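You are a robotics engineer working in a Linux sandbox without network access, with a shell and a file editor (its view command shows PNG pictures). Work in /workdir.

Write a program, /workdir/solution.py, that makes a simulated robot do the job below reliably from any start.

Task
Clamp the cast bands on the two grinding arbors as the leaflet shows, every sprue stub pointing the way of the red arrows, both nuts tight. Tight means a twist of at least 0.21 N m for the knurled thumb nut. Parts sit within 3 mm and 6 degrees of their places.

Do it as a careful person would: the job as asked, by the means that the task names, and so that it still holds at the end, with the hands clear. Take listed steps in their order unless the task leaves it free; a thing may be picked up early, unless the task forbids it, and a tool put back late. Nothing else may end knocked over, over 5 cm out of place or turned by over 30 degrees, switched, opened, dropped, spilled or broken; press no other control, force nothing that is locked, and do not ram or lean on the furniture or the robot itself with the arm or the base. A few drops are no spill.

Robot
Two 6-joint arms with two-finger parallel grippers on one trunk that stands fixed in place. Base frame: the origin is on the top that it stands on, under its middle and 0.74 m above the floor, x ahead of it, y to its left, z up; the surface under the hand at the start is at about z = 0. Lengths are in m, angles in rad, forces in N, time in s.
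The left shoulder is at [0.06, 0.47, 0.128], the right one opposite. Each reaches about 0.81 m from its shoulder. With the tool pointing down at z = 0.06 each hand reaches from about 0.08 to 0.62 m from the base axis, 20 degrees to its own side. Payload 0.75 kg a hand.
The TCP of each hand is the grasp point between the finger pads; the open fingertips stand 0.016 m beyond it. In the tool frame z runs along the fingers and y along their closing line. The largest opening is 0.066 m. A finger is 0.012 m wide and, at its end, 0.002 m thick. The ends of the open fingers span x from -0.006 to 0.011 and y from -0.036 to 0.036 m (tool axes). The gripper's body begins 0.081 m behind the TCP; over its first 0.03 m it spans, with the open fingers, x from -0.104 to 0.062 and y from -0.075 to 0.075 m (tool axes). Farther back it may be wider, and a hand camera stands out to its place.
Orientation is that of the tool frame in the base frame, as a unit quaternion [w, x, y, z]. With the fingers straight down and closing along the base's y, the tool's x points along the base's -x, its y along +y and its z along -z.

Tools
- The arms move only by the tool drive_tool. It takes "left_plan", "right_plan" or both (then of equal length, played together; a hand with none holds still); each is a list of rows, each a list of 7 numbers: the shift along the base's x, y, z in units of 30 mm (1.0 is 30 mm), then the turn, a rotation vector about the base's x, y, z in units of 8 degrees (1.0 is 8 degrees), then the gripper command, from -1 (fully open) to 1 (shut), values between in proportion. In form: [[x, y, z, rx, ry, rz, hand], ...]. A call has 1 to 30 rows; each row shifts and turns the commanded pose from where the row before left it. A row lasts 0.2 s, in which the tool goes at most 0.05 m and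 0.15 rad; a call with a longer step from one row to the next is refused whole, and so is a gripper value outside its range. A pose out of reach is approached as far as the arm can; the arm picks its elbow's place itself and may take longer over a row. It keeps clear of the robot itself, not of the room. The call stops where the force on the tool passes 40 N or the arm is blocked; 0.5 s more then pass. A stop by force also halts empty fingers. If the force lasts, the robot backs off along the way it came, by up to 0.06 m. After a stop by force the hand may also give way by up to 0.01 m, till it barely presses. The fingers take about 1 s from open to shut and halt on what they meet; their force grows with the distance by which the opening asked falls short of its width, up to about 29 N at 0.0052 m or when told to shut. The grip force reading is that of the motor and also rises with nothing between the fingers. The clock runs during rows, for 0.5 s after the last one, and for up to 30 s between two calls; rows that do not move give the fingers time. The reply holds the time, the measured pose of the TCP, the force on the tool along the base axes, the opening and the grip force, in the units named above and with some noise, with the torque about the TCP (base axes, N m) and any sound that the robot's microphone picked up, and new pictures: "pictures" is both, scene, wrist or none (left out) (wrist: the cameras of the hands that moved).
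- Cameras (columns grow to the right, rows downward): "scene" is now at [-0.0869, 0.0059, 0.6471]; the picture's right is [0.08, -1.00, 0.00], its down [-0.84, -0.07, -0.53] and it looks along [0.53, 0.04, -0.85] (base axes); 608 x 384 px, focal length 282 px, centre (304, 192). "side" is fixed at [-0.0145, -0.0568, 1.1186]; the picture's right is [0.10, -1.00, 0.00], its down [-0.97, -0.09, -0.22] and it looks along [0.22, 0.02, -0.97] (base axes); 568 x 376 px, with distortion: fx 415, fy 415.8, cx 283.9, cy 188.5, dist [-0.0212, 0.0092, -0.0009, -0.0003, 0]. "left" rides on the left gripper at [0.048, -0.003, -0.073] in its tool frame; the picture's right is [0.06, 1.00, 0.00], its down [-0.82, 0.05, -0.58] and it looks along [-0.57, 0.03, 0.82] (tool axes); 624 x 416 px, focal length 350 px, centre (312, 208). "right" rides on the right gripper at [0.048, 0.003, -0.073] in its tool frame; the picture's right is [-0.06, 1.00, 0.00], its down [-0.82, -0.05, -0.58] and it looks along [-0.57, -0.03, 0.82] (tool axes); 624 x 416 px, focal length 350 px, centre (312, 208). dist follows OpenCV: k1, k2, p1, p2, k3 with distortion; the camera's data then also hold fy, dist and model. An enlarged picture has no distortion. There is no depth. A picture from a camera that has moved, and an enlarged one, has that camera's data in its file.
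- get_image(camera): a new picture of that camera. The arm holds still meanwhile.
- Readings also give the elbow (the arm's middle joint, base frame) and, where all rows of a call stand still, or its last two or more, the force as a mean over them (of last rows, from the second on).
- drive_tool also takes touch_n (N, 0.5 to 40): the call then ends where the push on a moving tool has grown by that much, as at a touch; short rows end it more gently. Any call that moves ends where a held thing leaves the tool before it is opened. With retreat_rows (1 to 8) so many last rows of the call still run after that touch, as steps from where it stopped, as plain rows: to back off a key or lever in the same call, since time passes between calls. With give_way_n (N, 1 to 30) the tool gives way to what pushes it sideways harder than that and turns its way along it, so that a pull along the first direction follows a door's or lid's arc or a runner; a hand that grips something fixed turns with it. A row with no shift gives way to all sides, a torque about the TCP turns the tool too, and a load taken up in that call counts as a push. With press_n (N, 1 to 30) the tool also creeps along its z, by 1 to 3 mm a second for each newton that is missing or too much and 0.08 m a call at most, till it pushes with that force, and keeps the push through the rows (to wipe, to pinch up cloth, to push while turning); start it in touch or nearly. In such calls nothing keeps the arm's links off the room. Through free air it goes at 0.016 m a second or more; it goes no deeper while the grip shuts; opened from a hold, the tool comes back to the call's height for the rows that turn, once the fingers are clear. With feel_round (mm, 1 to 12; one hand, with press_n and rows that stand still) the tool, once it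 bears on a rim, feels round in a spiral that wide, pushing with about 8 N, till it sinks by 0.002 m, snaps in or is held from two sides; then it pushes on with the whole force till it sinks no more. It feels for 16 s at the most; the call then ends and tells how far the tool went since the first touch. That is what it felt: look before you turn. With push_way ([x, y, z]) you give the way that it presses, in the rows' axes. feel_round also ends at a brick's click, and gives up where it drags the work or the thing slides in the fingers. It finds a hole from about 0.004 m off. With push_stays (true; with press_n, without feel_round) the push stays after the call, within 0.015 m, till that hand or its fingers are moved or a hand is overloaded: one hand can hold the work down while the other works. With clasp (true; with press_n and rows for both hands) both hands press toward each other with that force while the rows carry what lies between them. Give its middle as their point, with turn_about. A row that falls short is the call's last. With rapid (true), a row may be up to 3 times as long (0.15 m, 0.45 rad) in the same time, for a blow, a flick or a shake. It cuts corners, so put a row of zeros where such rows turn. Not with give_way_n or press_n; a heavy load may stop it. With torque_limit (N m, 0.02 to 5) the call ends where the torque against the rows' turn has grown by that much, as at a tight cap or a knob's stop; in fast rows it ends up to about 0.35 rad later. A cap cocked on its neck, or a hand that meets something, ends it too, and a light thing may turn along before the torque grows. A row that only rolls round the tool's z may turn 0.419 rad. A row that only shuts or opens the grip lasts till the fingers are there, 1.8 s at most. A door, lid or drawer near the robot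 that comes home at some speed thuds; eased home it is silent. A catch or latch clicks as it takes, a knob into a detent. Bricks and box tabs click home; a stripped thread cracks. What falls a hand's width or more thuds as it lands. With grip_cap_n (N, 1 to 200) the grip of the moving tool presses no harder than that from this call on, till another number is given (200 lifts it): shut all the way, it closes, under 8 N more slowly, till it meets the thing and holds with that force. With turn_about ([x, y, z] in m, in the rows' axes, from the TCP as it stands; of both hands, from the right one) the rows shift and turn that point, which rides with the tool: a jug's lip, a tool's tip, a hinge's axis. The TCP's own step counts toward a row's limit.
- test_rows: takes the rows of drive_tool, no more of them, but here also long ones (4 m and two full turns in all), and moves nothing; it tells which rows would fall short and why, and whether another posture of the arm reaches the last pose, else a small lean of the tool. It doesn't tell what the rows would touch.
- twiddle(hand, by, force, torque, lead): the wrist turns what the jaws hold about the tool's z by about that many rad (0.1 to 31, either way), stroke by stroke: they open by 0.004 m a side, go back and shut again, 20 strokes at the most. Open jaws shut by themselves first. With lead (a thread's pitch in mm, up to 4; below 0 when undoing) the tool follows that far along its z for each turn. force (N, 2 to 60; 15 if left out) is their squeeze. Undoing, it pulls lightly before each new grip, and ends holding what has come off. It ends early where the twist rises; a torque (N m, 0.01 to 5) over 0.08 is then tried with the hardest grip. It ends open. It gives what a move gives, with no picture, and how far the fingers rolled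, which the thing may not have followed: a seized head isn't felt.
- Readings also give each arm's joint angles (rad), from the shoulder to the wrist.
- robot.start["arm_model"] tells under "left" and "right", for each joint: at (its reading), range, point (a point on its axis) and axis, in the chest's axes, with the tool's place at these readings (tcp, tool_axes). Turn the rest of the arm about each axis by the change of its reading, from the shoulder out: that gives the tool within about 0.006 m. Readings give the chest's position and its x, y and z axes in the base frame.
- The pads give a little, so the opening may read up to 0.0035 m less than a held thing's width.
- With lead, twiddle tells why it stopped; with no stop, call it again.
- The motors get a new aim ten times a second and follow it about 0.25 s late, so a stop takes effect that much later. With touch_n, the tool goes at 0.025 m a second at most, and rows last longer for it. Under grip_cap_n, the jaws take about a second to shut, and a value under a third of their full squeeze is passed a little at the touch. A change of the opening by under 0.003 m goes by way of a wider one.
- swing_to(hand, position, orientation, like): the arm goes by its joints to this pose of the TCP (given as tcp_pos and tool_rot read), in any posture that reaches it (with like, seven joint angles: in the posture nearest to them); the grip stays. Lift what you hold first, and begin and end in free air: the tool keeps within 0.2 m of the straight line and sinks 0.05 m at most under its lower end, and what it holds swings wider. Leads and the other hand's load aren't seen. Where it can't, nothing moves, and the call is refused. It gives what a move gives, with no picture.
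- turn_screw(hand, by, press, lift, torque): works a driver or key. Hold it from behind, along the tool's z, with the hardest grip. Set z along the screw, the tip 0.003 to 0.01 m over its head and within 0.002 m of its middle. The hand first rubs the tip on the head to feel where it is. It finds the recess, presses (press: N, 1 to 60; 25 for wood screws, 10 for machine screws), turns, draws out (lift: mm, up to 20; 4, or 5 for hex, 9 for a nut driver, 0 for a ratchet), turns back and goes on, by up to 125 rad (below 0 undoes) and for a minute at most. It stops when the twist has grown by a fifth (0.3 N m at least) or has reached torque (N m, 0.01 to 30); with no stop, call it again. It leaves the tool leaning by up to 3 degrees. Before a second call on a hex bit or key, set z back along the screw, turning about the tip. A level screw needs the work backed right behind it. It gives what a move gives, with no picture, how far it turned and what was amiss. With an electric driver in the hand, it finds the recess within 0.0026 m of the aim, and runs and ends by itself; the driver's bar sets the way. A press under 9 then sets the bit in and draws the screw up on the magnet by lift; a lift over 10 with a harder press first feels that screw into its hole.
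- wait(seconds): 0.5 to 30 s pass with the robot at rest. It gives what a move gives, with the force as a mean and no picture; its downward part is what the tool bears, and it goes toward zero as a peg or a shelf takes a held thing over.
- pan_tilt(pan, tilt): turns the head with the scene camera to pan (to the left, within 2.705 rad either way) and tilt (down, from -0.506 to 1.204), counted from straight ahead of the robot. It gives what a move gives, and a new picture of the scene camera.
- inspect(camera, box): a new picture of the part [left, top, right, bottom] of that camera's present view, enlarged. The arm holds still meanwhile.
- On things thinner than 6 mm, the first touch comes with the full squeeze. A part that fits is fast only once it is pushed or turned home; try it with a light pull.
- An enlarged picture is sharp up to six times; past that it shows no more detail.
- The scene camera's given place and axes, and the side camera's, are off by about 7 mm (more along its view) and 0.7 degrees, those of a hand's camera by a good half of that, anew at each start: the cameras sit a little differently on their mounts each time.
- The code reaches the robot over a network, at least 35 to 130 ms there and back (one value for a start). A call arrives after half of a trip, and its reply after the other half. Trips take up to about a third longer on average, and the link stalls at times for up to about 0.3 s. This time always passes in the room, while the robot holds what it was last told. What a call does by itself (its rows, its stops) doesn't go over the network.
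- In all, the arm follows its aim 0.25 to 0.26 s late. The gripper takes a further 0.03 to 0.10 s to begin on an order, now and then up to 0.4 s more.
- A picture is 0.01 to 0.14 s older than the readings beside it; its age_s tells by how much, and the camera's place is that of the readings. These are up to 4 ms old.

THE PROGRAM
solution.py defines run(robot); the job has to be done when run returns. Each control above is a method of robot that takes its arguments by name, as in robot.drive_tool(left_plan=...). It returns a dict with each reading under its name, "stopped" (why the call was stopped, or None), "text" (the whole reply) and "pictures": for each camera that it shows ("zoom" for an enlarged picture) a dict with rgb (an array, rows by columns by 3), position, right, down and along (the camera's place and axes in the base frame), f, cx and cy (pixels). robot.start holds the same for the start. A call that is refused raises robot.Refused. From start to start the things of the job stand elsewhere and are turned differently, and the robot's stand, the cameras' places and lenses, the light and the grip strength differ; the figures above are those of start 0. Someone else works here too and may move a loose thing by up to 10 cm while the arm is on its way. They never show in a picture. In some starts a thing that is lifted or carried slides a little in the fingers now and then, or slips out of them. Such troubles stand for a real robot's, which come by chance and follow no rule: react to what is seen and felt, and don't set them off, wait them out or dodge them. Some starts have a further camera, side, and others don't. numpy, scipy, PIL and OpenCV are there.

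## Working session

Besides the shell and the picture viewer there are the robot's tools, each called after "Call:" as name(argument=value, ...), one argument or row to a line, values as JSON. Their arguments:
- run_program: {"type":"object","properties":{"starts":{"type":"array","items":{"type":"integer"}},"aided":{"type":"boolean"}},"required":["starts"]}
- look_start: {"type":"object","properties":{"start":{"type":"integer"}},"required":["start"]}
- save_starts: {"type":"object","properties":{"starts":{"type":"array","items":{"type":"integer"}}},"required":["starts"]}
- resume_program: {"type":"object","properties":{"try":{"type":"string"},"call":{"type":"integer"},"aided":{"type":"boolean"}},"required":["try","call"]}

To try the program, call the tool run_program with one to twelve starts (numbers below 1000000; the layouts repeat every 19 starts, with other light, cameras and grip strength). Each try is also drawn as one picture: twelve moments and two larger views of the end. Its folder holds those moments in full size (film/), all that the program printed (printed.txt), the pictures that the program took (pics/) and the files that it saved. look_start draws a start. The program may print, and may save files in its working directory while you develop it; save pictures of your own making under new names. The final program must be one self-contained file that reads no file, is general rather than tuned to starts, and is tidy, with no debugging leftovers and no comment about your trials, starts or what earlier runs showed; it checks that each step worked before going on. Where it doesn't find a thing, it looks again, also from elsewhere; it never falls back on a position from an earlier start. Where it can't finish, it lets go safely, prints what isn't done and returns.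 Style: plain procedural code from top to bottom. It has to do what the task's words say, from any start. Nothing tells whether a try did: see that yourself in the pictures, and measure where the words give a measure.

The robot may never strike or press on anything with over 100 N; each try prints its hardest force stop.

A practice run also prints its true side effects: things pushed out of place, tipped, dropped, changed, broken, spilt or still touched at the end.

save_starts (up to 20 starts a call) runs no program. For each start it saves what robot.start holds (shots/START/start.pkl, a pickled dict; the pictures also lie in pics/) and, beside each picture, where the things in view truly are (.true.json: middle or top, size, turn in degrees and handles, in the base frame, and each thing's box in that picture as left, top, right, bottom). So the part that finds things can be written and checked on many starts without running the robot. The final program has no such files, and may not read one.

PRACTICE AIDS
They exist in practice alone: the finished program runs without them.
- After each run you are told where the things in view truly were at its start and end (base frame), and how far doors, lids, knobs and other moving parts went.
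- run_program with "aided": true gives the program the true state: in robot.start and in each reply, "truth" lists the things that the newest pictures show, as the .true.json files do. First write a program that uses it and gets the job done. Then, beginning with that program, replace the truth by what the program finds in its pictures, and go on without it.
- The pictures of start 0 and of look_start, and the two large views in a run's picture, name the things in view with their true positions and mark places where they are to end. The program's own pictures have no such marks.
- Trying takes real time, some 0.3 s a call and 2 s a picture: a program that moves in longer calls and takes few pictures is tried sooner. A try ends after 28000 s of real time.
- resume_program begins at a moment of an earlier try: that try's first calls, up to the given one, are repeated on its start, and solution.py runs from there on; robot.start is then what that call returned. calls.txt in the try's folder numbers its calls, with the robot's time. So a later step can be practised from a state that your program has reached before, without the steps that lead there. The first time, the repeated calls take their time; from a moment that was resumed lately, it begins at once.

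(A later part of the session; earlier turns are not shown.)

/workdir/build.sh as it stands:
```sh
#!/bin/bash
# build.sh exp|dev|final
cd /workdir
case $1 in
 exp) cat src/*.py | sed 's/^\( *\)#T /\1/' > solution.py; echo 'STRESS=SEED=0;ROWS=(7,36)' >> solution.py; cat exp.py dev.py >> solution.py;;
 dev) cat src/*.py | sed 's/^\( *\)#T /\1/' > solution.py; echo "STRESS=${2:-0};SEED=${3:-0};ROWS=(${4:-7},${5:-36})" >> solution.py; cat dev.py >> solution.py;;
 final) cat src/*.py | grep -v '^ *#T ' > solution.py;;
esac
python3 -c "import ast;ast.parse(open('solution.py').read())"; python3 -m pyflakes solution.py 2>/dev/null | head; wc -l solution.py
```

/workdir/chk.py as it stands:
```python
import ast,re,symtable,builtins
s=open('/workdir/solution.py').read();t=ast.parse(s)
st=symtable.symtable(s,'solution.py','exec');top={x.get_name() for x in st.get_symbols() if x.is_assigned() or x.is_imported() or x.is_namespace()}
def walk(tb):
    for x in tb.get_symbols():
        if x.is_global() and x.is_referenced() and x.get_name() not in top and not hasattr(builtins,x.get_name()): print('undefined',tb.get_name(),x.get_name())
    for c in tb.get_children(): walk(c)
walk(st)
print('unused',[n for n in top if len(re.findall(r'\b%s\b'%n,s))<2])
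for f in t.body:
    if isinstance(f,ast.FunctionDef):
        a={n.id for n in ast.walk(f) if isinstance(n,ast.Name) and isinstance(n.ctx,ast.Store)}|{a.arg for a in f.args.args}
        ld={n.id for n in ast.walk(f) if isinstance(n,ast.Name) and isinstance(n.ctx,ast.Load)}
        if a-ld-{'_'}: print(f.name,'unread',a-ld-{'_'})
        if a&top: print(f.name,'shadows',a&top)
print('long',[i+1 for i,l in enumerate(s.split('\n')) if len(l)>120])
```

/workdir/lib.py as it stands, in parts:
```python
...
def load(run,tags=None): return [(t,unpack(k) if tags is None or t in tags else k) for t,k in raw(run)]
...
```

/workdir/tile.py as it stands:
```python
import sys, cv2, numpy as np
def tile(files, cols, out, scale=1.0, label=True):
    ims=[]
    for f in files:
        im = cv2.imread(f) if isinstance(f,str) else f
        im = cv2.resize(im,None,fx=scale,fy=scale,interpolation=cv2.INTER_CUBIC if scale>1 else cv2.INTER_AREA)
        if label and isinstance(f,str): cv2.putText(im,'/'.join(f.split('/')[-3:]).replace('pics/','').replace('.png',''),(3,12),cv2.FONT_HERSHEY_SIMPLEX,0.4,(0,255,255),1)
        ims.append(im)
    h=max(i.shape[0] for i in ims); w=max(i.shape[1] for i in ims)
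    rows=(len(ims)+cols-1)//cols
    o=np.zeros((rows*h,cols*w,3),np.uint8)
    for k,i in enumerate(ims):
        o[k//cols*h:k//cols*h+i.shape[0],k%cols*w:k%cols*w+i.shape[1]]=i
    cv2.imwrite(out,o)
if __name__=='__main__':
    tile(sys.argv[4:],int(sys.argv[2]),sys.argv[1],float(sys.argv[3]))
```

```bash
cd /workdir && rm -rf src_v8 && cp -r src src_v8 && ./build.sh final && python3 chk.py; cp solution.py final_candidate_2.py; md5sum solution.py; grep -nE "open\(|pickle|truth|#T|tr\(|keep\(|traceback|print\(" solution.py; grep -nE "#" solution.py | grep -viE "^[0-9]+:# -{10}" | cut -c1-150; awk 'length>120' solution.py | wc -l
```

```text
1901 solution.py
unused []
long []
7ab29d4b09f02a5d4f2a6bf7c7c84514  solution.py
1880:        print(f"The {side} nut is tight: {twist:.2f} N m.")
1898:        print(f"Stopped: {trouble}. Not done: {', '.join(shop['needed']) or 'the last check of the nuts'}.")
20:# The robot. Joint values leave out the unused third joint.
22:TIP = 16.3 * MM                                          # fingertips beyond the TCP
24:STICTION = np.array([3.8, 9.8, 8.5, 1.2, 1.6, 4.5]) * 0.001  # how far each joint trails its aim
25:DROOP = np.array([0, -16, -10.5, 0, 0, 0]) * 0.001         # aim less reading, without the stiction
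26:# How large an arm's errors tend to be: six joint offsets, sag, base shift, shift and turn of the camera's mount.
28:REACH = 0.592                                            # from shoulder to wrist, short of a straight elbow
29:WRIST = 0.216                                            # wrist above the fingertips
30:TRAVEL = 0.118                                           # height of the fingertips that clears the studs
32:LEANS = -42 * DEGREE, 36 * DEGREE                        # how far the hand can lean just over the table
34:# The hand as boxes: from and to along the tool's x, half width (beyond a finger's face for the first three),
35:# from and to above the fingertips.
39:# The fixture, in its own frame: origin on the table between the arbors, arrows along -x.
48:# Rounds of spots from which a hand looks at the plate: x, y to the hand's own side, z, and yaw in degrees.
53:# Spots from which a hand looks over the bench, in the base frame: x, y to the hand's own side, and yaw.
56:# The parts: outer radius, bore radius, height, and the width and height of their rounded edge.
67:# Their colours: redness, yellowness, leeway in saturation and in hue, lightness and its leeway.
79:BOSS = 8 * MM, 6 * MM        # radius and height of the boss under the nut's knurl
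80:COUNTERSINK = 0.8 * MM       # width and depth of the chamfer round the nut's bore
82:FALLEN = 25 * DEGREE         # a part tilted by more has to be righted
86:FREE_RUN = 5.2 * 2 * np.pi   # how far a nut surely turns before it seats
87:THREAD_START = 87 * MM       # the nut's underside where the thread takes it
88:PROBES = np.array([[0, 0], [0, 0], [-1.3, 0], [1.3, 0], [0, 1.3], [0, -1.3]]) * MM  # offsets tried when a part sticks
89:TIGHT = 0.21                 # N m
90:FIRM = 0.31                  # N m, the twist aimed at
92:# The leaflet's steps, each with the parts for the thin arbor (on the left) and the thick one.
1874:    # The stacks may settle under the nuts, so both are gone over once more.
0
```

Call:
run_program(
  starts=[3000,3001,3002,3003,3004,3005,3006,3007,3008,3009],
)

```text
start 3000: the program ran to its end; ended at 1132 s after 765 calls; force stops 0; side effects: none; picture: runs/034_start3000/film.png
truly, at the start (base frame, m): cast rose gold band middle [0.163, 0.212, 0.024], turned -56.0 degrees; blue spacer middle [0.156, 0.159, 0.024], turned 151.0 degrees; cast rose gold band middle [0.15, 0.107, 0.024], turned 98.0 degrees; small clamp collar middle [0.222, 0.207, 0.028], turned -31.0 degrees; cast yellow gold band middle [0.218, 0.153, 0.024], turned 22.0 degrees; black spacer middle [0.21, 0.098, 0.024], turned 175.0 degrees; cast yellow gold band middle [0.285, -0.171, 0.024], turned 80.0 degrees; black spacer middle [0.284, -0.228, 0.024], turned 27.0 degrees; cast yellow gold band middle [0.283, -0.285, 0.024], turned -126.0 degrees; blue spacer middle [0.344, -0.173, 0.024], turned -49.0 degrees; cast rose gold band middle [0.344, -0.23, 0.024], turned -102.0 degrees; large clamp collar middle [0.345, -0.283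, 0.028], turned 105.0 degrees; orange bridge bar middle [0.351, -0.058, 0.018], turned -89.0 degrees; knurled thumb nut middle [0.409, 0.136, 0.008], turned -101.0 degrees; knurled thumb nut middle [0.201, -0.344, 0.008], turned 174.0 degrees; wooden rest middle [0.351, -0.058, 0.007], turned -89.0 degrees
truly, at the end (base frame, m): cast rose gold band middle [0.266, 0.007, 0.029], turned 180.0 degrees; blue spacer middle [0.268, -0.077, 0.048], turned -147.0 degrees; cast rose gold band middle [0.266, 0.007, 0.053], turned -179.0 degrees; small clamp collar middle [0.268, 0.007, 0.063], turned -32.0 degrees; cast yellow gold band middle [0.266, -0.077, 0.029], turned 180.0 degrees; black spacer middle [0.268, 0.007, 0.047], turned -164.0 degrees; cast yellow gold band middle [0.266, -0.077, 0.041], turned 180.0 degrees; black spacer middle [0.268, 0.007, 0.035], turned 26.0 degrees; cast yellow gold band middle [0.266, -0.077, 0.054], turned -179.0 degrees; blue spacer middle [0.268, -0.077, 0.035], turned -37.0 degrees; cast rose gold band middle [0.266, 0.007, 0.041], turned -180.0 degrees; large clamp collar middle [0.268, -0.077, 0.064], turned 105.0 degrees; orange bridge bar middle [0.267, -0.035, 0.075], turned -90.0 degrees; knurled thumb nut middle [0.268, -0.077, 0.087], turned 11.0 degrees; knurled thumb nut middle [0.268, 0.007, 0.086], turned -121.0 degrees; right ring board middle [0.315, -0.23, 0.012], turned -90.0 degrees
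The left nut is tight: 0.33 N m.
The right nut is tight: 0.33 N m.

start 3001: the program ran to its end; ended at 905 s after 607 calls; force stops 0; side effects: none; picture: runs/034_start3001/film.png
truly, at the start (base frame, m): cast rose gold band middle [0.115, 0.288, 0.024], turned -54.0 degrees; blue spacer middle [0.11, 0.235, 0.024], turned 153.0 degrees; cast rose gold band middle [0.105, 0.182, 0.024], turned 100.0 degrees; small clamp collar middle [0.173, 0.285, 0.028], turned -29.0 degrees; cast yellow gold band middle [0.171, 0.231, 0.024], turned 24.0 degrees; black spacer middle [0.165, 0.175, 0.024], turned 177.0 degrees; cast yellow gold band middle [0.073, -0.163, 0.024], turned 83.0 degrees; black spacer middle [0.076, -0.22, 0.024], turned 30.0 degrees; cast yellow gold band middle [0.078, -0.277, 0.024], turned -123.0 degrees; blue spacer middle [0.132, -0.162, 0.024], turned -46.0 degrees; cast rose gold band middle [0.135, -0.219, 0.024], turned -99.0 degrees; large clamp collar middle [0.139, -0.271, 0.028], turned 108.0 degrees; orange bridge bar middle [0.226, 0.057, 0.018], turned -102.0 degrees; knurled thumb nut middle [-0.049, 0.227, 0.008], turned 160.0 degrees; knurled thumb nut middle [0.233, 0.229, 0.008], turned 109.0 degrees; leaflet middle [0.423, 0.021, 0.133], turned -87.0 degrees
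truly, at the end (base frame, m): cast rose gold band middle [0.116, 0.056, 0.041], turned -178.0 degrees; blue spacer middle [0.118, -0.027, 0.036], turned 152.0 degrees; cast rose gold band middle [0.116, 0.057, 0.053], turned 180.0 degrees; small clamp collar middle [0.118, 0.057, 0.063], turned -31.0 degrees; cast yellow gold band middle [0.116, -0.027, 0.029], turned -179.0 degrees; black spacer middle [0.118, 0.057, 0.047], turned -179.0 degrees; cast yellow gold band middle [0.116, -0.027, 0.042], turned -179.0 degrees; black spacer middle [0.118, 0.057, 0.035], turned 78.0 degrees; cast yellow gold band middle [0.116, -0.027, 0.054], turned 180.0 degrees; blue spacer middle [0.118, -0.027, 0.048], turned -45.0 degrees; cast rose gold band middle [0.116, 0.057, 0.029], turned -180.0 degrees; large clamp collar middle [0.118, -0.027, 0.064], turned 109.0 degrees; orange bridge bar middle [0.118, 0.015, 0.075], turned 90.0 degrees; knurled thumb nut middle [0.118, 0.057, 0.086], turned -128.0 degrees; knurled thumb nut middle [0.118, -0.027, 0.087], turned 148.0 degrees; left ring board middle [0.138, 0.235, 0.012], turned -94.0 degrees
The left nut is tight: 0.32 N m.
The right nut is tight: 0.32 N m.

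start 3002: the program ran to its end; ended at 1086 s after 750 calls; force stops 0; side effects: none; picture: runs/034_start3002/film.png
truly, at the start (base frame, m): cast rose gold band middle [0.169, 0.377, 0.024], turned -57.0 degrees; blue spacer middle [0.161, 0.324, 0.024], turned 150.0 degrees; cast rose gold band middle [0.154, 0.271, 0.024], turned 97.0 degrees; small clamp collar middle [0.227, 0.371, 0.028], turned -32.0 degrees; cast yellow gold band middle [0.222, 0.317, 0.024], turned 21.0 degrees; black spacer middle [0.213, 0.262, 0.024], turned 174.0 degrees; cast yellow gold band middle [0.267, -0.106, 0.024], turned 64.0 degrees; black spacer middle [0.25, -0.16, 0.024], turned 11.0 degrees; cast yellow gold band middle [0.233, -0.214, 0.024], turned -142.0 degrees; blue spacer middle [0.323, -0.124, 0.024], turned -65.0 degrees; cast rose gold band middle [0.307, -0.179, 0.024], turned -118.0 degrees; large clamp collar middle [0.292, -0.23, 0.028], turned 89.0 degrees; orange bridge bar middle [0.327, 0.179, 0.018], turned -91.0 degrees; knurled thumb nut middle [0.326, 0.052, 0.008], turned -29.0 degrees; knurled thumb nut middle [0.133, -0.158, 0.008], turned -95.0 degrees; left ring board middle [0.19, 0.32, 0.012], turned -97.0 degrees
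truly, at the end (base frame, m): cast rose gold band middle [0.216, 0.107, 0.042], turned 180.0 degrees; blue spacer middle [0.218, 0.023, 0.048], turned 140.0 degrees; cast rose gold band middle [0.216, 0.107, 0.054], turned -179.0 degrees; small clamp collar middle [0.218, 0.107, 0.064], turned -34.0 degrees; cast yellow gold band middle [0.216, 0.023, 0.029], turned -180.0 degrees; black spacer middle [0.218, 0.107, 0.048], turned 178.0 degrees; cast yellow gold band middle [0.216, 0.023, 0.041], turned -179.0 degrees; black spacer middle [0.218, 0.107, 0.035], turned 8.0 degrees; cast yellow gold band middle [0.216, 0.023, 0.054], turned 180.0 degrees; blue spacer middle [0.218, 0.023, 0.035], turned -67.0 degrees; cast rose gold band middle [0.216, 0.107, 0.029], turned -180.0 degrees; large clamp collar middle [0.218, 0.023, 0.064], turned 89.0 degrees; orange bridge bar middle [0.218, 0.064, 0.075], turned -89.0 degrees; knurled thumb nut middle [0.218, 0.023, 0.087], turned -16.0 degrees; knurled thumb nut middle [0.218, 0.107, 0.087], turned 164.0 degrees; left ring board middle [0.19, 0.32, 0.012], turned -97.0 degrees
The left nut is tight: 0.43 N m.
The right nut is tight: 0.32 N m.

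start 3003: the program ran to its end; ended at 982 s after 631 calls; force stops 0; side effects: none; picture: runs/034_start3003/film.png
truly, at the start (base frame, m): cast rose gold band middle [0.128, 0.192, 0.024], turned -17.0 degrees; blue spacer middle [0.156, 0.146, 0.024], turned -170.0 degrees; cast rose gold band middle [0.185, 0.102, 0.024], turned 137.0 degrees; small clamp collar middle [0.176, 0.225, 0.028], turned 8.0 degrees; cast yellow gold band middle [0.207, 0.181, 0.024], turned 61.0 degrees; black spacer middle [0.237, 0.134, 0.024], turned -146.0 degrees; cast yellow gold band middle [0.312, -0.19, 0.024], turned 58.0 degrees; black spacer middle [0.29, -0.242, 0.024], turned 5.0 degrees; cast yellow gold band middle [0.268, -0.294, 0.024], turned -148.0 degrees; blue spacer middle [0.367, -0.214, 0.024], turned -71.0 degrees; cast rose gold band middle [0.345, -0.267, 0.024], turned -124.0 degrees; large clamp collar middle [0.325, -0.316, 0.028], turned 83.0 degrees; orange bridge bar middle [0.385, -0.035, 0.018], turned -99.0 degrees; knurled thumb nut middle [0.357, 0.168, 0.008], turned 74.0 degrees; knurled thumb nut middle [0.058, -0.237, 0.008], turned -17.0 degrees; left ring board middle [0.181, 0.163, 0.012], turned -57.0 degrees
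truly, at the end (base frame, m): cast rose gold band middle [0.266, 0.007, 0.029], turned -180.0 degrees; blue spacer middle [0.268, -0.077, 0.035], turned -148.0 degrees; cast rose gold band middle [0.266, 0.007, 0.054], turned 179.0 degrees; small clamp collar middle [0.268, 0.007, 0.064], turned 6.0 degrees; cast yellow gold band middle [0.266, -0.077, 0.029], turned 180.0 degrees; black spacer middle [0.268, 0.007, 0.035], turned -145.0 degrees; cast yellow gold band middle [0.266, -0.077, 0.054], turned 179.0 degrees; black spacer middle [0.268, 0.007, 0.048], turned 5.0 degrees; cast yellow gold band middle [0.266, -0.077, 0.041], turned -180.0 degrees; blue spacer middle [0.268, -0.077, 0.048], turned -72.0 degrees; cast rose gold band middle [0.266, 0.007, 0.041], turned 180.0 degrees; large clamp collar middle [0.268, -0.077, 0.064], turned 83.0 degrees; orange bridge bar middle [0.268, -0.036, 0.075], turned -90.0 degrees; knurled thumb nut middle [0.268, -0.077, 0.087], turned 105.0 degrees; knurled thumb nut middle [0.268, 0.007, 0.087], turned 174.0 degrees; right ring board middle [0.318, -0.254, 0.012], turned -112.0 degrees
The left nut is tight: 0.32 N m.
The right nut is tight: 0.33 N m.

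start 3004: the program ran to its end; ended at 1008 s after 666 calls; force stops 0; side effects: none; picture: runs/034_start3004/film.png
truly, at the start (base frame, m): cast rose gold band middle [0.21, 0.319, 0.024], turned -39.0 degrees; blue spacer middle [0.219, 0.266, 0.024], turned 168.0 degrees; cast rose gold band middle [0.229, 0.214, 0.024], turned 115.0 degrees; small clamp collar middle [0.267, 0.332, 0.028], turned -14.0 degrees; cast yellow gold band middle [0.279, 0.279, 0.024], turned 39.0 degrees; black spacer middle [0.289, 0.224, 0.024], turned -168.0 degrees; cast yellow gold band middle [0.181, -0.117, 0.024], turned 66.0 degrees; black spacer middle [0.166, -0.173, 0.024], turned 13.0 degrees; cast yellow gold band middle [0.151, -0.227, 0.024], turned -140.0 degrees; blue spacer middle [0.238, -0.134, 0.024], turned -63.0 degrees; cast rose gold band middle [0.224, -0.189, 0.024], turned -116.0 degrees; large clamp collar middle [0.211, -0.241, 0.028], turned 91.0 degrees; orange bridge bar middle [0.37, 0.033, 0.018], turned -63.0 degrees; knurled thumb nut middle [0.323, -0.141, 0.008], turned 83.0 degrees; knurled thumb nut middle [0.399, -0.11, 0.008], turned -93.0 degrees; left ring board middle [0.248, 0.272, 0.012], turned -79.0 degrees
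truly, at the end (base frame, m): cast rose gold band middle [0.266, 0.107, 0.029], turned 180.0 degrees; blue spacer middle [0.268, 0.023, 0.035], turned -150.0 degrees; cast rose gold band middle [0.266, 0.107, 0.054], turned -180.0 degrees; small clamp collar middle [0.268, 0.107, 0.064], turned -13.0 degrees; cast yellow gold band middle [0.266, 0.023, 0.029], turned -179.0 degrees; black spacer middle [0.268, 0.107, 0.035], turned -168.0 degrees; cast yellow gold band middle [0.266, 0.023, 0.054], turned -179.0 degrees; black spacer middle [0.268, 0.107, 0.048], turned -19.0 degrees; cast yellow gold band middle [0.266, 0.023, 0.041], turned -178.0 degrees; blue spacer middle [0.268, 0.023, 0.048], turned -64.0 degrees; cast rose gold band middle [0.266, 0.107, 0.042], turned -179.0 degrees; large clamp collar middle [0.268, 0.023, 0.064], turned 90.0 degrees; orange bridge bar middle [0.269, 0.064, 0.075], turned -90.0 degrees; knurled thumb nut middle [0.268, 0.107, 0.087], turned -33.0 degrees; knurled thumb nut middle [0.268, 0.023, 0.087], turned -46.0 degrees; left ring board middle [0.248, 0.272, 0.012], turned -78.0 degrees
The left nut is tight: 0.36 N m.
The right nut is tight: 0.33 N m.

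start 3005: the program ran to its end; ended at 877 s after 579 calls; force stops 0; side effects: none; picture: runs/034_start3005/film.png
truly, at the start (base frame, m): cast rose gold band middle [0.097, 0.247, 0.024], turned -83.0 degrees; blue spacer middle [0.067, 0.203, 0.024], turned 124.0 degrees; cast rose gold band middle [0.038, 0.159, 0.024], turned 71.0 degrees; small clamp collar middle [0.147, 0.217, 0.028], turned -58.0 degrees; cast yellow gold band middle [0.119, 0.171, 0.024], turned -5.0 degrees; black spacer middle [0.088, 0.124, 0.024], turned 148.0 degrees; cast yellow gold band middle [0.244, -0.146, 0.024], turned 60.0 degrees; black spacer middle [0.224, -0.2, 0.024], turned 7.0 degrees; cast yellow gold band middle [0.203, -0.252, 0.024], turned -146.0 degrees; blue spacer middle [0.299, -0.169, 0.024], turned -69.0 degrees; cast rose gold band middle [0.279, -0.222, 0.024], turned -122.0 degrees; large clamp collar middle [0.261, -0.272, 0.028], turned 85.0 degrees; orange bridge bar middle [0.316, 0.01, 0.018], turned -103.0 degrees; knurled thumb nut middle [0.284, 0.175, 0.008], turned 137.0 degrees; knurled thumb nut middle [0.087, -0.256, 0.008], turned 70.0 degrees; leaflet middle [0.502, -0.01, 0.133], turned -97.0 degrees
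truly, at the end (base frame, m): cast rose gold band middle [0.216, 0.057, 0.041], turned -180.0 degrees; blue spacer middle [0.218, -0.027, 0.048], turned 112.0 degrees; cast rose gold band middle [0.216, 0.057, 0.054], turned 179.0 degrees; small clamp collar middle [0.218, 0.057, 0.064], turned -58.0 degrees; cast yellow gold band middle [0.216, -0.027, 0.029], turned -179.0 degrees; black spacer middle [0.218, 0.057, 0.048], turned 148.0 degrees; cast yellow gold band middle [0.216, -0.027, 0.054], turned -179.0 degrees; black spacer middle [0.218, 0.057, 0.035], turned -4.0 degrees; cast yellow gold band middle [0.216, -0.027, 0.041], turned -180.0 degrees; blue spacer middle [0.218, -0.027, 0.035], turned -60.0 degrees; cast rose gold band middle [0.216, 0.057, 0.029], turned 180.0 degrees; large clamp collar middle [0.218, -0.027, 0.064], turned 85.0 degrees; orange bridge bar middle [0.218, 0.014, 0.075], turned -90.0 degrees; knurled thumb nut middle [0.218, -0.027, 0.087], turned 145.0 degrees; knurled thumb nut middle [0.218, 0.057, 0.087], turned -90.0 degrees; right ring board middle [0.251, -0.211, 0.012], turned -110.0 degrees
The left nut is tight: 0.33 N m.
The right nut is tight: 0.35 N m.

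start 3006: the program ran to its end; ended at 921 s after 620 calls; force stops 0; side effects: none; picture: runs/034_start3006/film.png
truly, at the start (base frame, m): cast rose gold band middle [0.26, 0.198, 0.024], turned -54.0 degrees; blue spacer middle [0.255, 0.145, 0.024], turned 153.0 degrees; cast rose gold band middle [0.251, 0.092, 0.024], turned 100.0 degrees; small clamp collar middle [0.319, 0.195, 0.028], turned -29.0 degrees; cast yellow gold band middle [0.317, 0.141, 0.024], turned 24.0 degrees; black spacer middle [0.311, 0.086, 0.024], turned 177.0 degrees; cast yellow gold band middle [0.119, -0.116, 0.024], turned 64.0 degrees; black spacer middle [0.103, -0.171, 0.024], turned 11.0 degrees; cast yellow gold band middle [0.086, -0.225, 0.024], turned -142.0 degrees; blue spacer middle [0.176, -0.134, 0.024], turned -65.0 degrees; cast rose gold band middle [0.16, -0.189, 0.024], turned -118.0 degrees; large clamp collar middle [0.146, -0.24, 0.028], turned 89.0 degrees; orange bridge bar middle [0.42, -0.044, 0.018], turned -84.0 degrees; knurled thumb nut middle [0.278, -0.16, 0.008], turned -41.0 degrees; knurled thumb nut middle [0.425, -0.229, 0.008], turned 17.0 degrees; left ring board middle [0.285, 0.143, 0.012], turned -94.0 degrees
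truly, at the end (base frame, m): cast rose gold band middle [0.266, 0.007, 0.029], turned -180.0 degrees; blue spacer middle [0.268, -0.077, 0.035], turned 134.0 degrees; cast rose gold band middle [0.266, 0.007, 0.041], turned -180.0 degrees; small clamp collar middle [0.268, 0.007, 0.064], turned -31.0 degrees; cast yellow gold band middle [0.266, -0.077, 0.029], turned -178.0 degrees; black spacer middle [0.268, 0.007, 0.035], turned -177.0 degrees; cast yellow gold band middle [0.266, -0.077, 0.041], turned -179.0 degrees; black spacer middle [0.268, 0.007, 0.048], turned 12.0 degrees; cast yellow gold band middle [0.266, -0.077, 0.054], turned -179.0 degrees; blue spacer middle [0.268, -0.077, 0.048], turned -75.0 degrees; cast rose gold band middle [0.266, 0.007, 0.054], turned -179.0 degrees; large clamp collar middle [0.268, -0.077, 0.064], turned 89.0 degrees; orange bridge bar middle [0.267, -0.034, 0.075], turned -90.0 degrees; knurled thumb nut middle [0.268, 0.007, 0.087], turned 173.0 degrees; knurled thumb nut middle [0.268, -0.077, 0.087], turned 48.0 degrees; left ring board middle [0.284, 0.142, 0.012], turned -94.0 degrees
The left nut is tight: 0.32 N m.
The right nut is tight: 0.31 N m.

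start 3007: the program ran to its end; ended at 982 s after 688 calls; force stops 0; side effects: none; picture: runs/034_start3007/film.png
truly, at the start (base frame, m): cast rose gold band middle [0.313, 0.223, 0.024], turned -42.0 degrees; blue spacer middle [0.319, 0.17, 0.024], turned 165.0 degrees; cast rose gold band middle [0.325, 0.117, 0.024], turned 112.0 degrees; small clamp collar middle [0.371, 0.232, 0.028], turned -17.0 degrees; cast yellow gold band middle [0.38, 0.179, 0.024], turned 36.0 degrees; black spacer middle [0.385, 0.123, 0.024], turned -171.0 degrees; cast yellow gold band middle [0.147, -0.131, 0.024], turned 69.0 degrees; black spacer middle [0.136, -0.187, 0.024], turned 16.0 degrees; cast yellow gold band middle [0.125, -0.242, 0.024], turned -137.0 degrees; blue spacer middle [0.206, -0.144, 0.024], turned -60.0 degrees; cast rose gold band middle [0.195, -0.2, 0.024], turned -113.0 degrees; large clamp collar middle [0.185, -0.252, 0.028], turned 94.0 degrees; orange bridge bar middle [0.358, -0.118, 0.018], turned -75.0 degrees; knurled thumb nut middle [0.083, 0.136, 0.008], turned -142.0 degrees; knurled thumb nut middle [0.151, -0.013, 0.008], turned -176.0 degrees; wooden rest middle [0.358, -0.118, 0.007], turned -75.0 degrees
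truly, at the end (base frame, m): cast rose gold band middle [0.266, 0.007, 0.029], turned 179.0 degrees; blue spacer middle [0.268, -0.077, 0.035], turned 143.0 degrees; cast rose gold band middle [0.266, 0.007, 0.041], turned -180.0 degrees; small clamp collar middle [0.268, 0.007, 0.064], turned -8.0 degrees; cast yellow gold band middle [0.266, -0.077, 0.029], turned -179.0 degrees; black spacer middle [0.268, 0.007, 0.035], turned -178.0 degrees; cast yellow gold band middle [0.266, -0.077, 0.041], turned 180.0 degrees; black spacer middle [0.268, 0.007, 0.048], turned 26.0 degrees; cast yellow gold band middle [0.266, -0.077, 0.054], turned -180.0 degrees; blue spacer middle [0.268, -0.077, 0.048], turned -59.0 degrees; cast rose gold band middle [0.266, 0.007, 0.054], turned 180.0 degrees; large clamp collar middle [0.268, -0.077, 0.064], turned 95.0 degrees; orange bridge bar middle [0.267, -0.034, 0.075], turned -90.0 degrees; knurled thumb nut middle [0.268, 0.007, 0.087], turned -13.0 degrees; knurled thumb nut middle [0.268, -0.077, 0.087], turned 120.0 degrees; left ring board middle [0.348, 0.174, 0.012], turned -82.0 degrees
The left nut is tight: 0.31 N m.
The right nut is tight: 0.36 N m.

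start 3008: the program ran to its end; ended at 1022 s after 680 calls; force stops 0; side effects: none; picture: runs/034_start3008/film.png
truly, at the start (base frame, m): cast rose gold band middle [0.24, 0.285, 0.024], turned -48.0 degrees; blue spacer middle [0.241, 0.231, 0.024], turned 159.0 degrees; cast rose gold band middle [0.242, 0.178, 0.024], turned 106.0 degrees; small clamp collar middle [0.299, 0.288, 0.028], turned -23.0 degrees; cast yellow gold band middle [0.302, 0.234, 0.024], turned 30.0 degrees; black spacer middle [0.302, 0.178, 0.024], turned -177.0 degrees; cast yellow gold band middle [0.133, -0.111, 0.024], turned 101.0 degrees; black spacer middle [0.153, -0.164, 0.024], turned 48.0 degrees; cast yellow gold band middle [0.171, -0.218, 0.024], turned -105.0 degrees; blue spacer middle [0.189, -0.091, 0.024], turned -28.0 degrees; cast rose gold band middle [0.209, -0.145, 0.024], turned -81.0 degrees; large clamp collar middle [0.228, -0.194, 0.028], turned 126.0 degrees; orange bridge bar middle [0.368, -0.082, 0.018], turned -88.0 degrees; knurled thumb nut middle [0.172, 0.272, 0.008], turned 141.0 degrees; knurled thumb nut middle [0.322, -0.206, 0.008], turned -105.0 degrees; left ring board middle [0.271, 0.232, 0.012], turned -88.0 degrees
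truly, at the end (base frame, m): cast rose gold band middle [0.266, 0.057, 0.029], turned -180.0 degrees; blue spacer middle [0.268, -0.027, 0.035], turned 148.0 degrees; cast rose gold band middle [0.266, 0.057, 0.041], turned -180.0 degrees; small clamp collar middle [0.268, 0.057, 0.064], turned -24.0 degrees; cast yellow gold band middle [0.266, -0.027, 0.029], turned -179.0 degrees; black spacer middle [0.268, 0.057, 0.035], turned -178.0 degrees; cast yellow gold band middle [0.266, -0.027, 0.041], turned 180.0 degrees; black spacer middle [0.268, 0.057, 0.047], turned 29.0 degrees; cast yellow gold band middle [0.266, -0.027, 0.054], turned -180.0 degrees; blue spacer middle [0.268, -0.027, 0.048], turned 1.0 degrees; cast rose gold band middle [0.266, 0.057, 0.053], turned -180.0 degrees; large clamp collar middle [0.268, -0.027, 0.064], turned 125.0 degrees; orange bridge bar middle [0.267, 0.015, 0.074], turned 90.0 degrees; knurled thumb nut middle [0.268, -0.027, 0.086], turned 54.0 degrees; knurled thumb nut middle [0.268, 0.057, 0.086], turned -16.0 degrees; left ring board middle [0.271, 0.232, 0.012], turned -88.0 degrees
The left nut is tight: 0.33 N m.
The right nut is tight: 0.32 N m.

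start 3009: the program ran to its end; ended at 1026 s after 679 calls; force stops 0; side effects: none; picture: runs/034_start3009/film.png
truly, at the start (base frame, m): cast rose gold band middle [0.156, 0.189, 0.024], turned -60.0 degrees; blue spacer middle [0.145, 0.137, 0.024], turned 147.0 degrees; cast rose gold band middle [0.135, 0.085, 0.024], turned 94.0 degrees; small clamp collar middle [0.213, 0.18, 0.028], turned -35.0 degrees; cast yellow gold band middle [0.206, 0.127, 0.024], turned 18.0 degrees; black spacer middle [0.194, 0.072, 0.024], turned 171.0 degrees; cast yellow gold band middle [0.28, -0.25, 0.024], turned 111.0 degrees; black spacer middle [0.308, -0.299, 0.024], turned 58.0 degrees; cast yellow gold band middle [0.336, -0.349, 0.024], turned -95.0 degrees; blue spacer middle [0.332, -0.221, 0.024], turned -18.0 degrees; cast rose gold band middle [0.361, -0.271, 0.024], turned -71.0 degrees; large clamp collar middle [0.388, -0.316, 0.028], turned 136.0 degrees; orange bridge bar middle [0.396, -0.054, 0.018], turned -96.0 degrees; knurled thumb nut middle [0.322, -0.036, 0.008], turned -157.0 degrees; knurled thumb nut middle [0.368, 0.08, 0.008], turned -127.0 degrees; right ring board middle [0.334, -0.284, 0.012], turned -59.0 degrees
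truly, at the end (base frame, m): cast rose gold band middle [0.266, 0.007, 0.041], turned 180.0 degrees; blue spacer middle [0.268, -0.077, 0.047], turned -151.0 degrees; cast rose gold band middle [0.266, 0.007, 0.054], turned 180.0 degrees; small clamp collar middle [0.268, 0.007, 0.064], turned -36.0 degrees; cast yellow gold band middle [0.266, -0.077, 0.029], turned -180.0 degrees; black spacer middle [0.268, 0.007, 0.035], turned 172.0 degrees; cast yellow gold band middle [0.266, -0.077, 0.053], turned -180.0 degrees; black spacer middle [0.268, 0.007, 0.048], turned 58.0 degrees; cast yellow gold band middle [0.266, -0.077, 0.041], turned -180.0 degrees; blue spacer middle [0.268, -0.077, 0.035], turned -15.0 degrees; large clamp collar middle [0.268, -0.077, 0.063], turned 137.0 degrees; orange bridge bar middle [0.268, -0.035, 0.075], turned -89.0 degrees; knurled thumb nut middle [0.268, 0.007, 0.087], turned -17.0 degrees; knurled thumb nut middle [0.268, -0.077, 0.086], turned 116.0 degrees; right ring board middle [0.333, -0.285, 0.012], turned -60.0 degrees; left ring board middle [0.174, 0.131, 0.012], turned -101.0 degrees
The left nut is tight: 0.31 N m.
The right nut is tight: 0.34 N m.
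```

```bash
cd /workdir && md5sum solution.py final_candidate_2.py runs/034_start3009/solution.py && ls runs/034_start3009 runs/034_start3009/film && ls runs/034_start3009/pics | grep png | tail -12 && cat runs/034_start3009/printed.txt | cut -c1-200 && sed -n 100,106p runs/034_start3009/calls.txt | cut -c1-300; for d in runs/034_*; do echo "$d thud/sound: $(grep -ciE 'thud|sound|crack|left the|leaves' $d/calls.txt)"; done
```

```text
7ab29d4b09f02a5d4f2a6bf7c7c84514  solution.py
7ab29d4b09f02a5d4f2a6bf7c7c84514  final_candidate_2.py
7ab29d4b09f02a5d4f2a6bf7c7c84514  runs/034_start3009/solution.py
runs/034_start3009:
calls.txt
film
film.png
pics
printed.txt
solution.py

runs/034_start3009/film:
00_0s.png
01_29s.png
02_71s.png
03_118s.png
04_175s.png
05_248s.png
06_350s.png
07_483s.png
08_630s.png
09_761s.png
10_892s.png
11_1026s.png
555_zoom.png
556_zoom.png
557_zoom.png
558_zoom.png
560_zoom.png
565_zoom.png
586_zoom.png
591_zoom.png
600_zoom.png
668_zoom.png
693_zoom.png
732_zoom.png
The left nut is tight: 0.31 N m.
The right nut is tight: 0.34 N m.
100 165.1 s drive_tool
101 166.1 s drive_tool
102 166.2 s inspect
103 167.6 s drive_tool
104 169.6 s drive_tool
105 171.4 s drive_tool
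106 173.2 s drive_tool
runs/034_start3000 thud/sound: 0
runs/034_start3001 thud/sound: 0
runs/034_start3002 thud/sound: 0
runs/034_start3003 thud/sound: 0
runs/034_start3004 thud/sound: 0
runs/034_start3005 thud/sound: 0
runs/034_start3006 thud/sound: 0
runs/034_start3007 thud/sound: 0
runs/034_start3008 thud/sound: 0
runs/034_start3009 thud/sound: 0
```

View /workdir/runs/034_start3009/film.png

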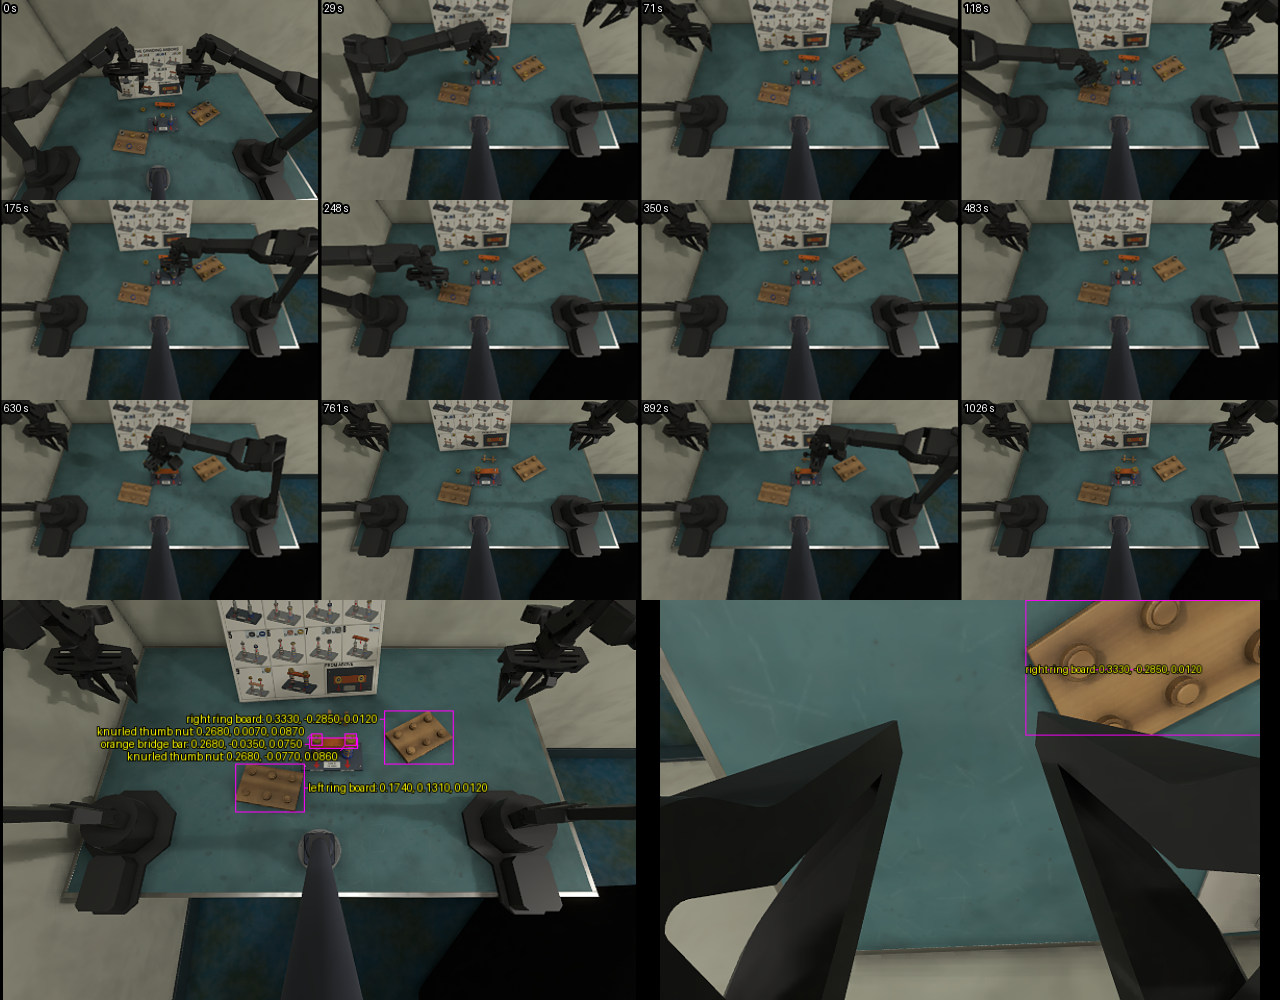

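```bash
cd /workdir && rm -f v/*.png && python3 - <<'E'
import glob,json,os,numpy as np
from PIL import Image,ImageDraw
R='runs/034_start3009/pics/'
P=np.array([0.266,0.007,0.035]);out=[]
for f in sorted(glob.glob(R+'*_zoom.png')):
    j=json.load(open(f[:-4]+'.json'))
    d=P-np.array(j['position']);z=d@np.array(j['along'])
    if z<=0: continue
    u=j['cx']+j['f']*(d@np.array(j['right']))/z;v=j['cy']+j['f']*(d@np.array(j['down']))/z
    w,h=Image.open(f).size
    if 0<u<w and 0<v<h: out.append((os.path.basename(f),int(u),int(v),round(j['f']/z/1000,1),np.round(j['position'],3).tolist()))
for o in out: print(o)
E
```

```text
('004_zoom.png', 235, 172, np.float64(1.8), [-0.101, -0.0, 0.634])
('006_zoom.png', 572, 250, np.float64(1.1), [-0.101, -0.0, 0.634])
('007_zoom.png', 297, 250, np.float64(1.1), [-0.101, -0.0, 0.634])
('008_zoom.png', 22, 250, np.float64(1.1), [-0.101, -0.0, 0.634])
('009_zoom.png', 552, 15, np.float64(0.9), [-0.101, -0.0, 0.634])
('010_zoom.png', 298, 15, np.float64(0.9), [-0.101, -0.0, 0.634])
('012_zoom.png', 44, 18, np.float64(0.9), [-0.101, -0.0, 0.634])
('078_zoom.png', 328, 158, np.float64(8.9), [0.191, 0.011, 0.203])
('151_zoom.png', 309, 162, np.float64(4.4), [0.183, 0.002, 0.202])
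('160_zoom.png', 341, 177, np.float64(9.1), [0.188, 0.002, 0.202])
('213_zoom.png', 337, 149, np.float64(8.8), [0.188, 0.002, 0.201])
('267_zoom.png', 330, 90, np.float64(8.1), [0.187, 0.014, 0.206])
('332_zoom.png', 310, 163, np.float64(4.4), [0.183, 0.002, 0.203])
('340_zoom.png', 337, 105, np.float64(8.3), [0.188, 0.003, 0.198])
('383_zoom.png', 313, 143, np.float64(4.3), [0.185, 0.002, 0.206])
('392_zoom.png', 338, 73, np.float64(7.8), [0.189, 0.002, 0.199])
('429_zoom.png', 395, 176, np.float64(1.9), [0.303, -0.08, 0.213])
('444_zoom.png', 336, 237, np.float64(2.5), [0.268, -0.08, 0.211])
('460_zoom.png', 450, 196, np.float64(4.1), [0.324, -0.033, 0.208])
('553_zoom.png', 572, 250, np.float64(1.1), [-0.101, -0.0, 0.634])
('554_zoom.png', 297, 250, np.float64(1.1), [-0.101, -0.0, 0.634])
('555_zoom.png', 22, 250, np.float64(1.1), [-0.101, -0.0, 0.634])
('556_zoom.png', 552, 15, np.float64(0.9), [-0.101, -0.0, 0.634])
('557_zoom.png', 298, 15, np.float64(0.9), [-0.101, -0.0, 0.634])
('558_zoom.png', 44, 18, np.float64(0.9), [-0.101, -0.0, 0.634])
```

```bash
cd /workdir && P=runs/034_start3009/pics && python3 tile.py v/s.png 3 0.75 $P/078_zoom.png $P/160_zoom.png $P/213_zoom.png $P/340_zoom.png $P/392_zoom.png $P/732_zoom.png && ls v
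```

```text
s.png
```

View /workdir/v/s.png

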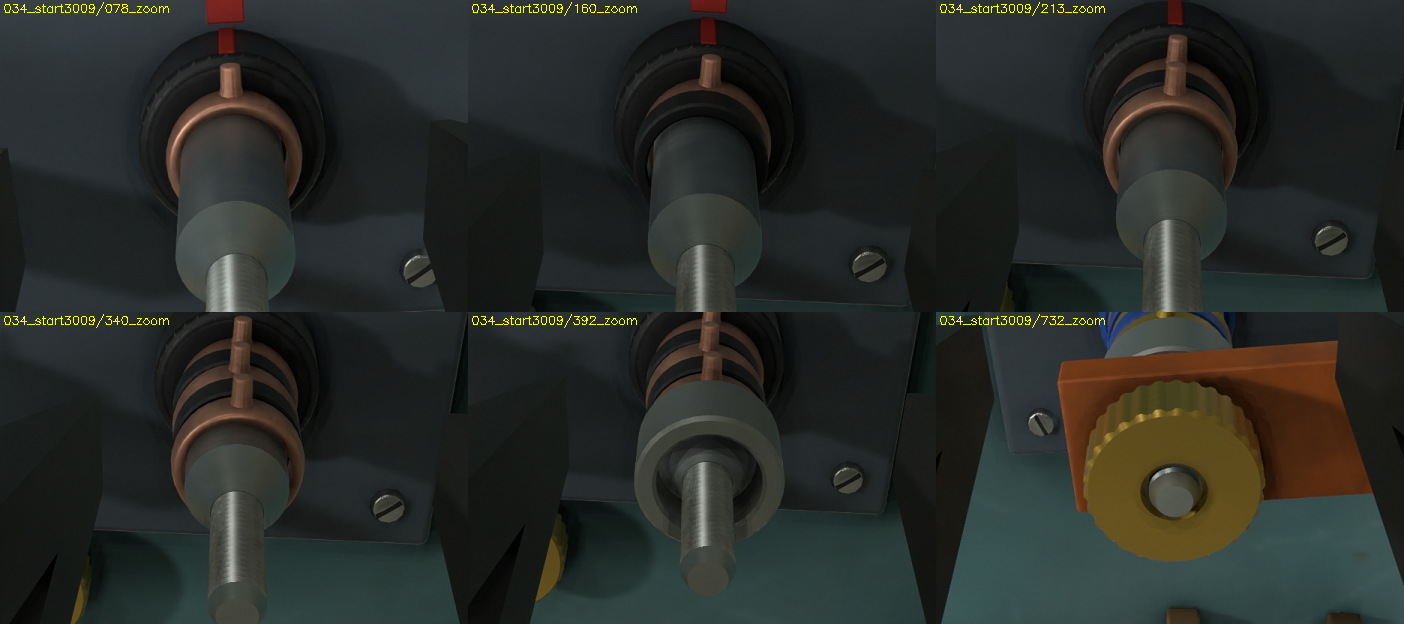

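```bash
cd /workdir && for d in runs/034_*; do echo "$d surveys: $(ls $d/pics | grep -c '_scene.png')  $(ls $d/pics | grep '_scene.png' | tr '\n' ' ') $(grep -c Stopped $d/printed.txt) stopped"; done; for d in runs/033_start2029 runs/033_start2017; do echo "$d $(ls $d/pics | grep '_scene.png' | tr '\n' ' ')"; done
```

```text
runs/034_start3000 surveys: 3  000_scene.png 003_scene.png 005_scene.png  0 stopped
runs/034_start3001 surveys: 3  000_scene.png 003_scene.png 005_scene.png  0 stopped
runs/034_start3002 surveys: 3  000_scene.png 003_scene.png 005_scene.png  0 stopped
runs/034_start3003 surveys: 3  000_scene.png 003_scene.png 005_scene.png  0 stopped
runs/034_start3004 surveys: 3  000_scene.png 003_scene.png 005_scene.png  0 stopped
runs/034_start3005 surveys: 3  000_scene.png 003_scene.png 005_scene.png  0 stopped
runs/034_start3006 surveys: 3  000_scene.png 003_scene.png 005_scene.png  0 stopped
runs/034_start3007 surveys: 3  000_scene.png 003_scene.png 005_scene.png  0 stopped
runs/034_start3008 surveys: 3  000_scene.png 003_scene.png 005_scene.png  0 stopped
runs/034_start3009 surveys: 4  000_scene.png 003_scene.png 005_scene.png 552_scene.png  0 stopped
runs/033_start2029 000_scene.png 003_scene.png 005_scene.png 
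runs/033_start2017 000_scene.png 003_scene.png 005_scene.png 744_scene.png 
```

```bash
cd /workdir && rm -f v/*.png; P=runs/034_start3009/pics; ls $P | grep png | awk -F_ '$1>=440 && $1<=600' | tr '\n' ' '; python3 tile.py v/s.png 3 0.7 $P/007_zoom.png $(ls $P/*_zoom.png | awk -F/ '{split($NF,a,"_"); if (a[1]>=535 && a[1]<552) print}' | tail -2) $P/554_zoom.png $P/560_zoom.png $P/565_zoom.png
```

```text
444_zoom.png 446_zoom.png 451_zoom.png 460_zoom.png 539_zoom.png 543_zoom.png 548_zoom.png 552_scene.png 553_zoom.png 554_zoom.png 555_zoom.png 556_zoom.png 557_zoom.png 558_zoom.png 560_zoom.png 565_zoom.png 586_zoom.png 591_zoom.png 600_zoom.png 
```

View /workdir/v/s.png

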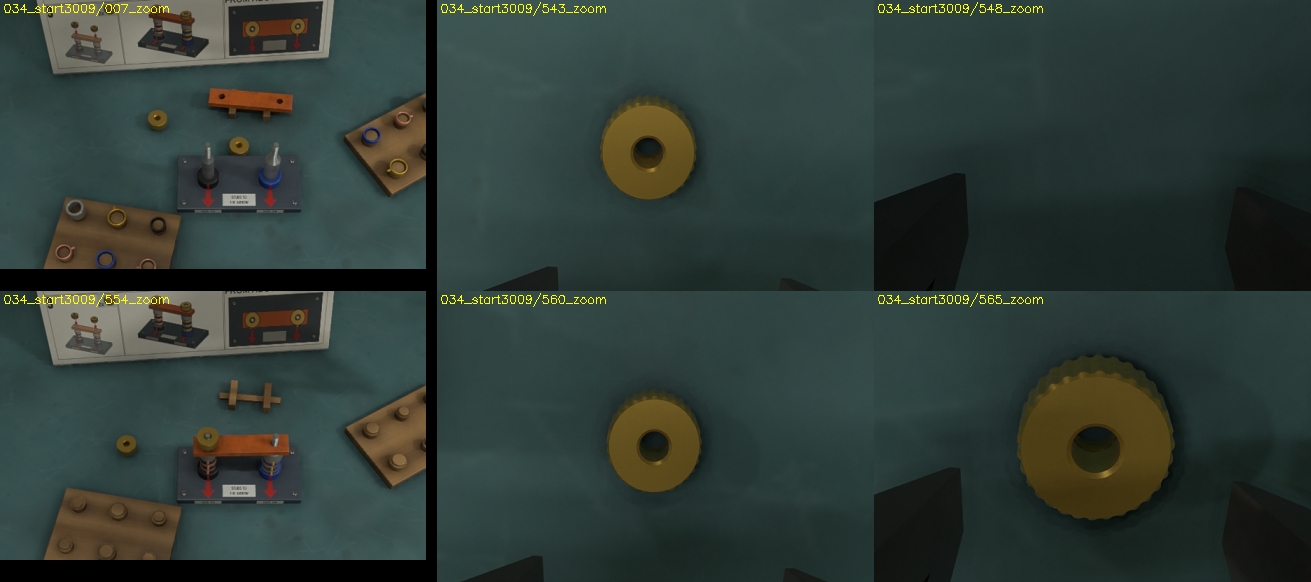

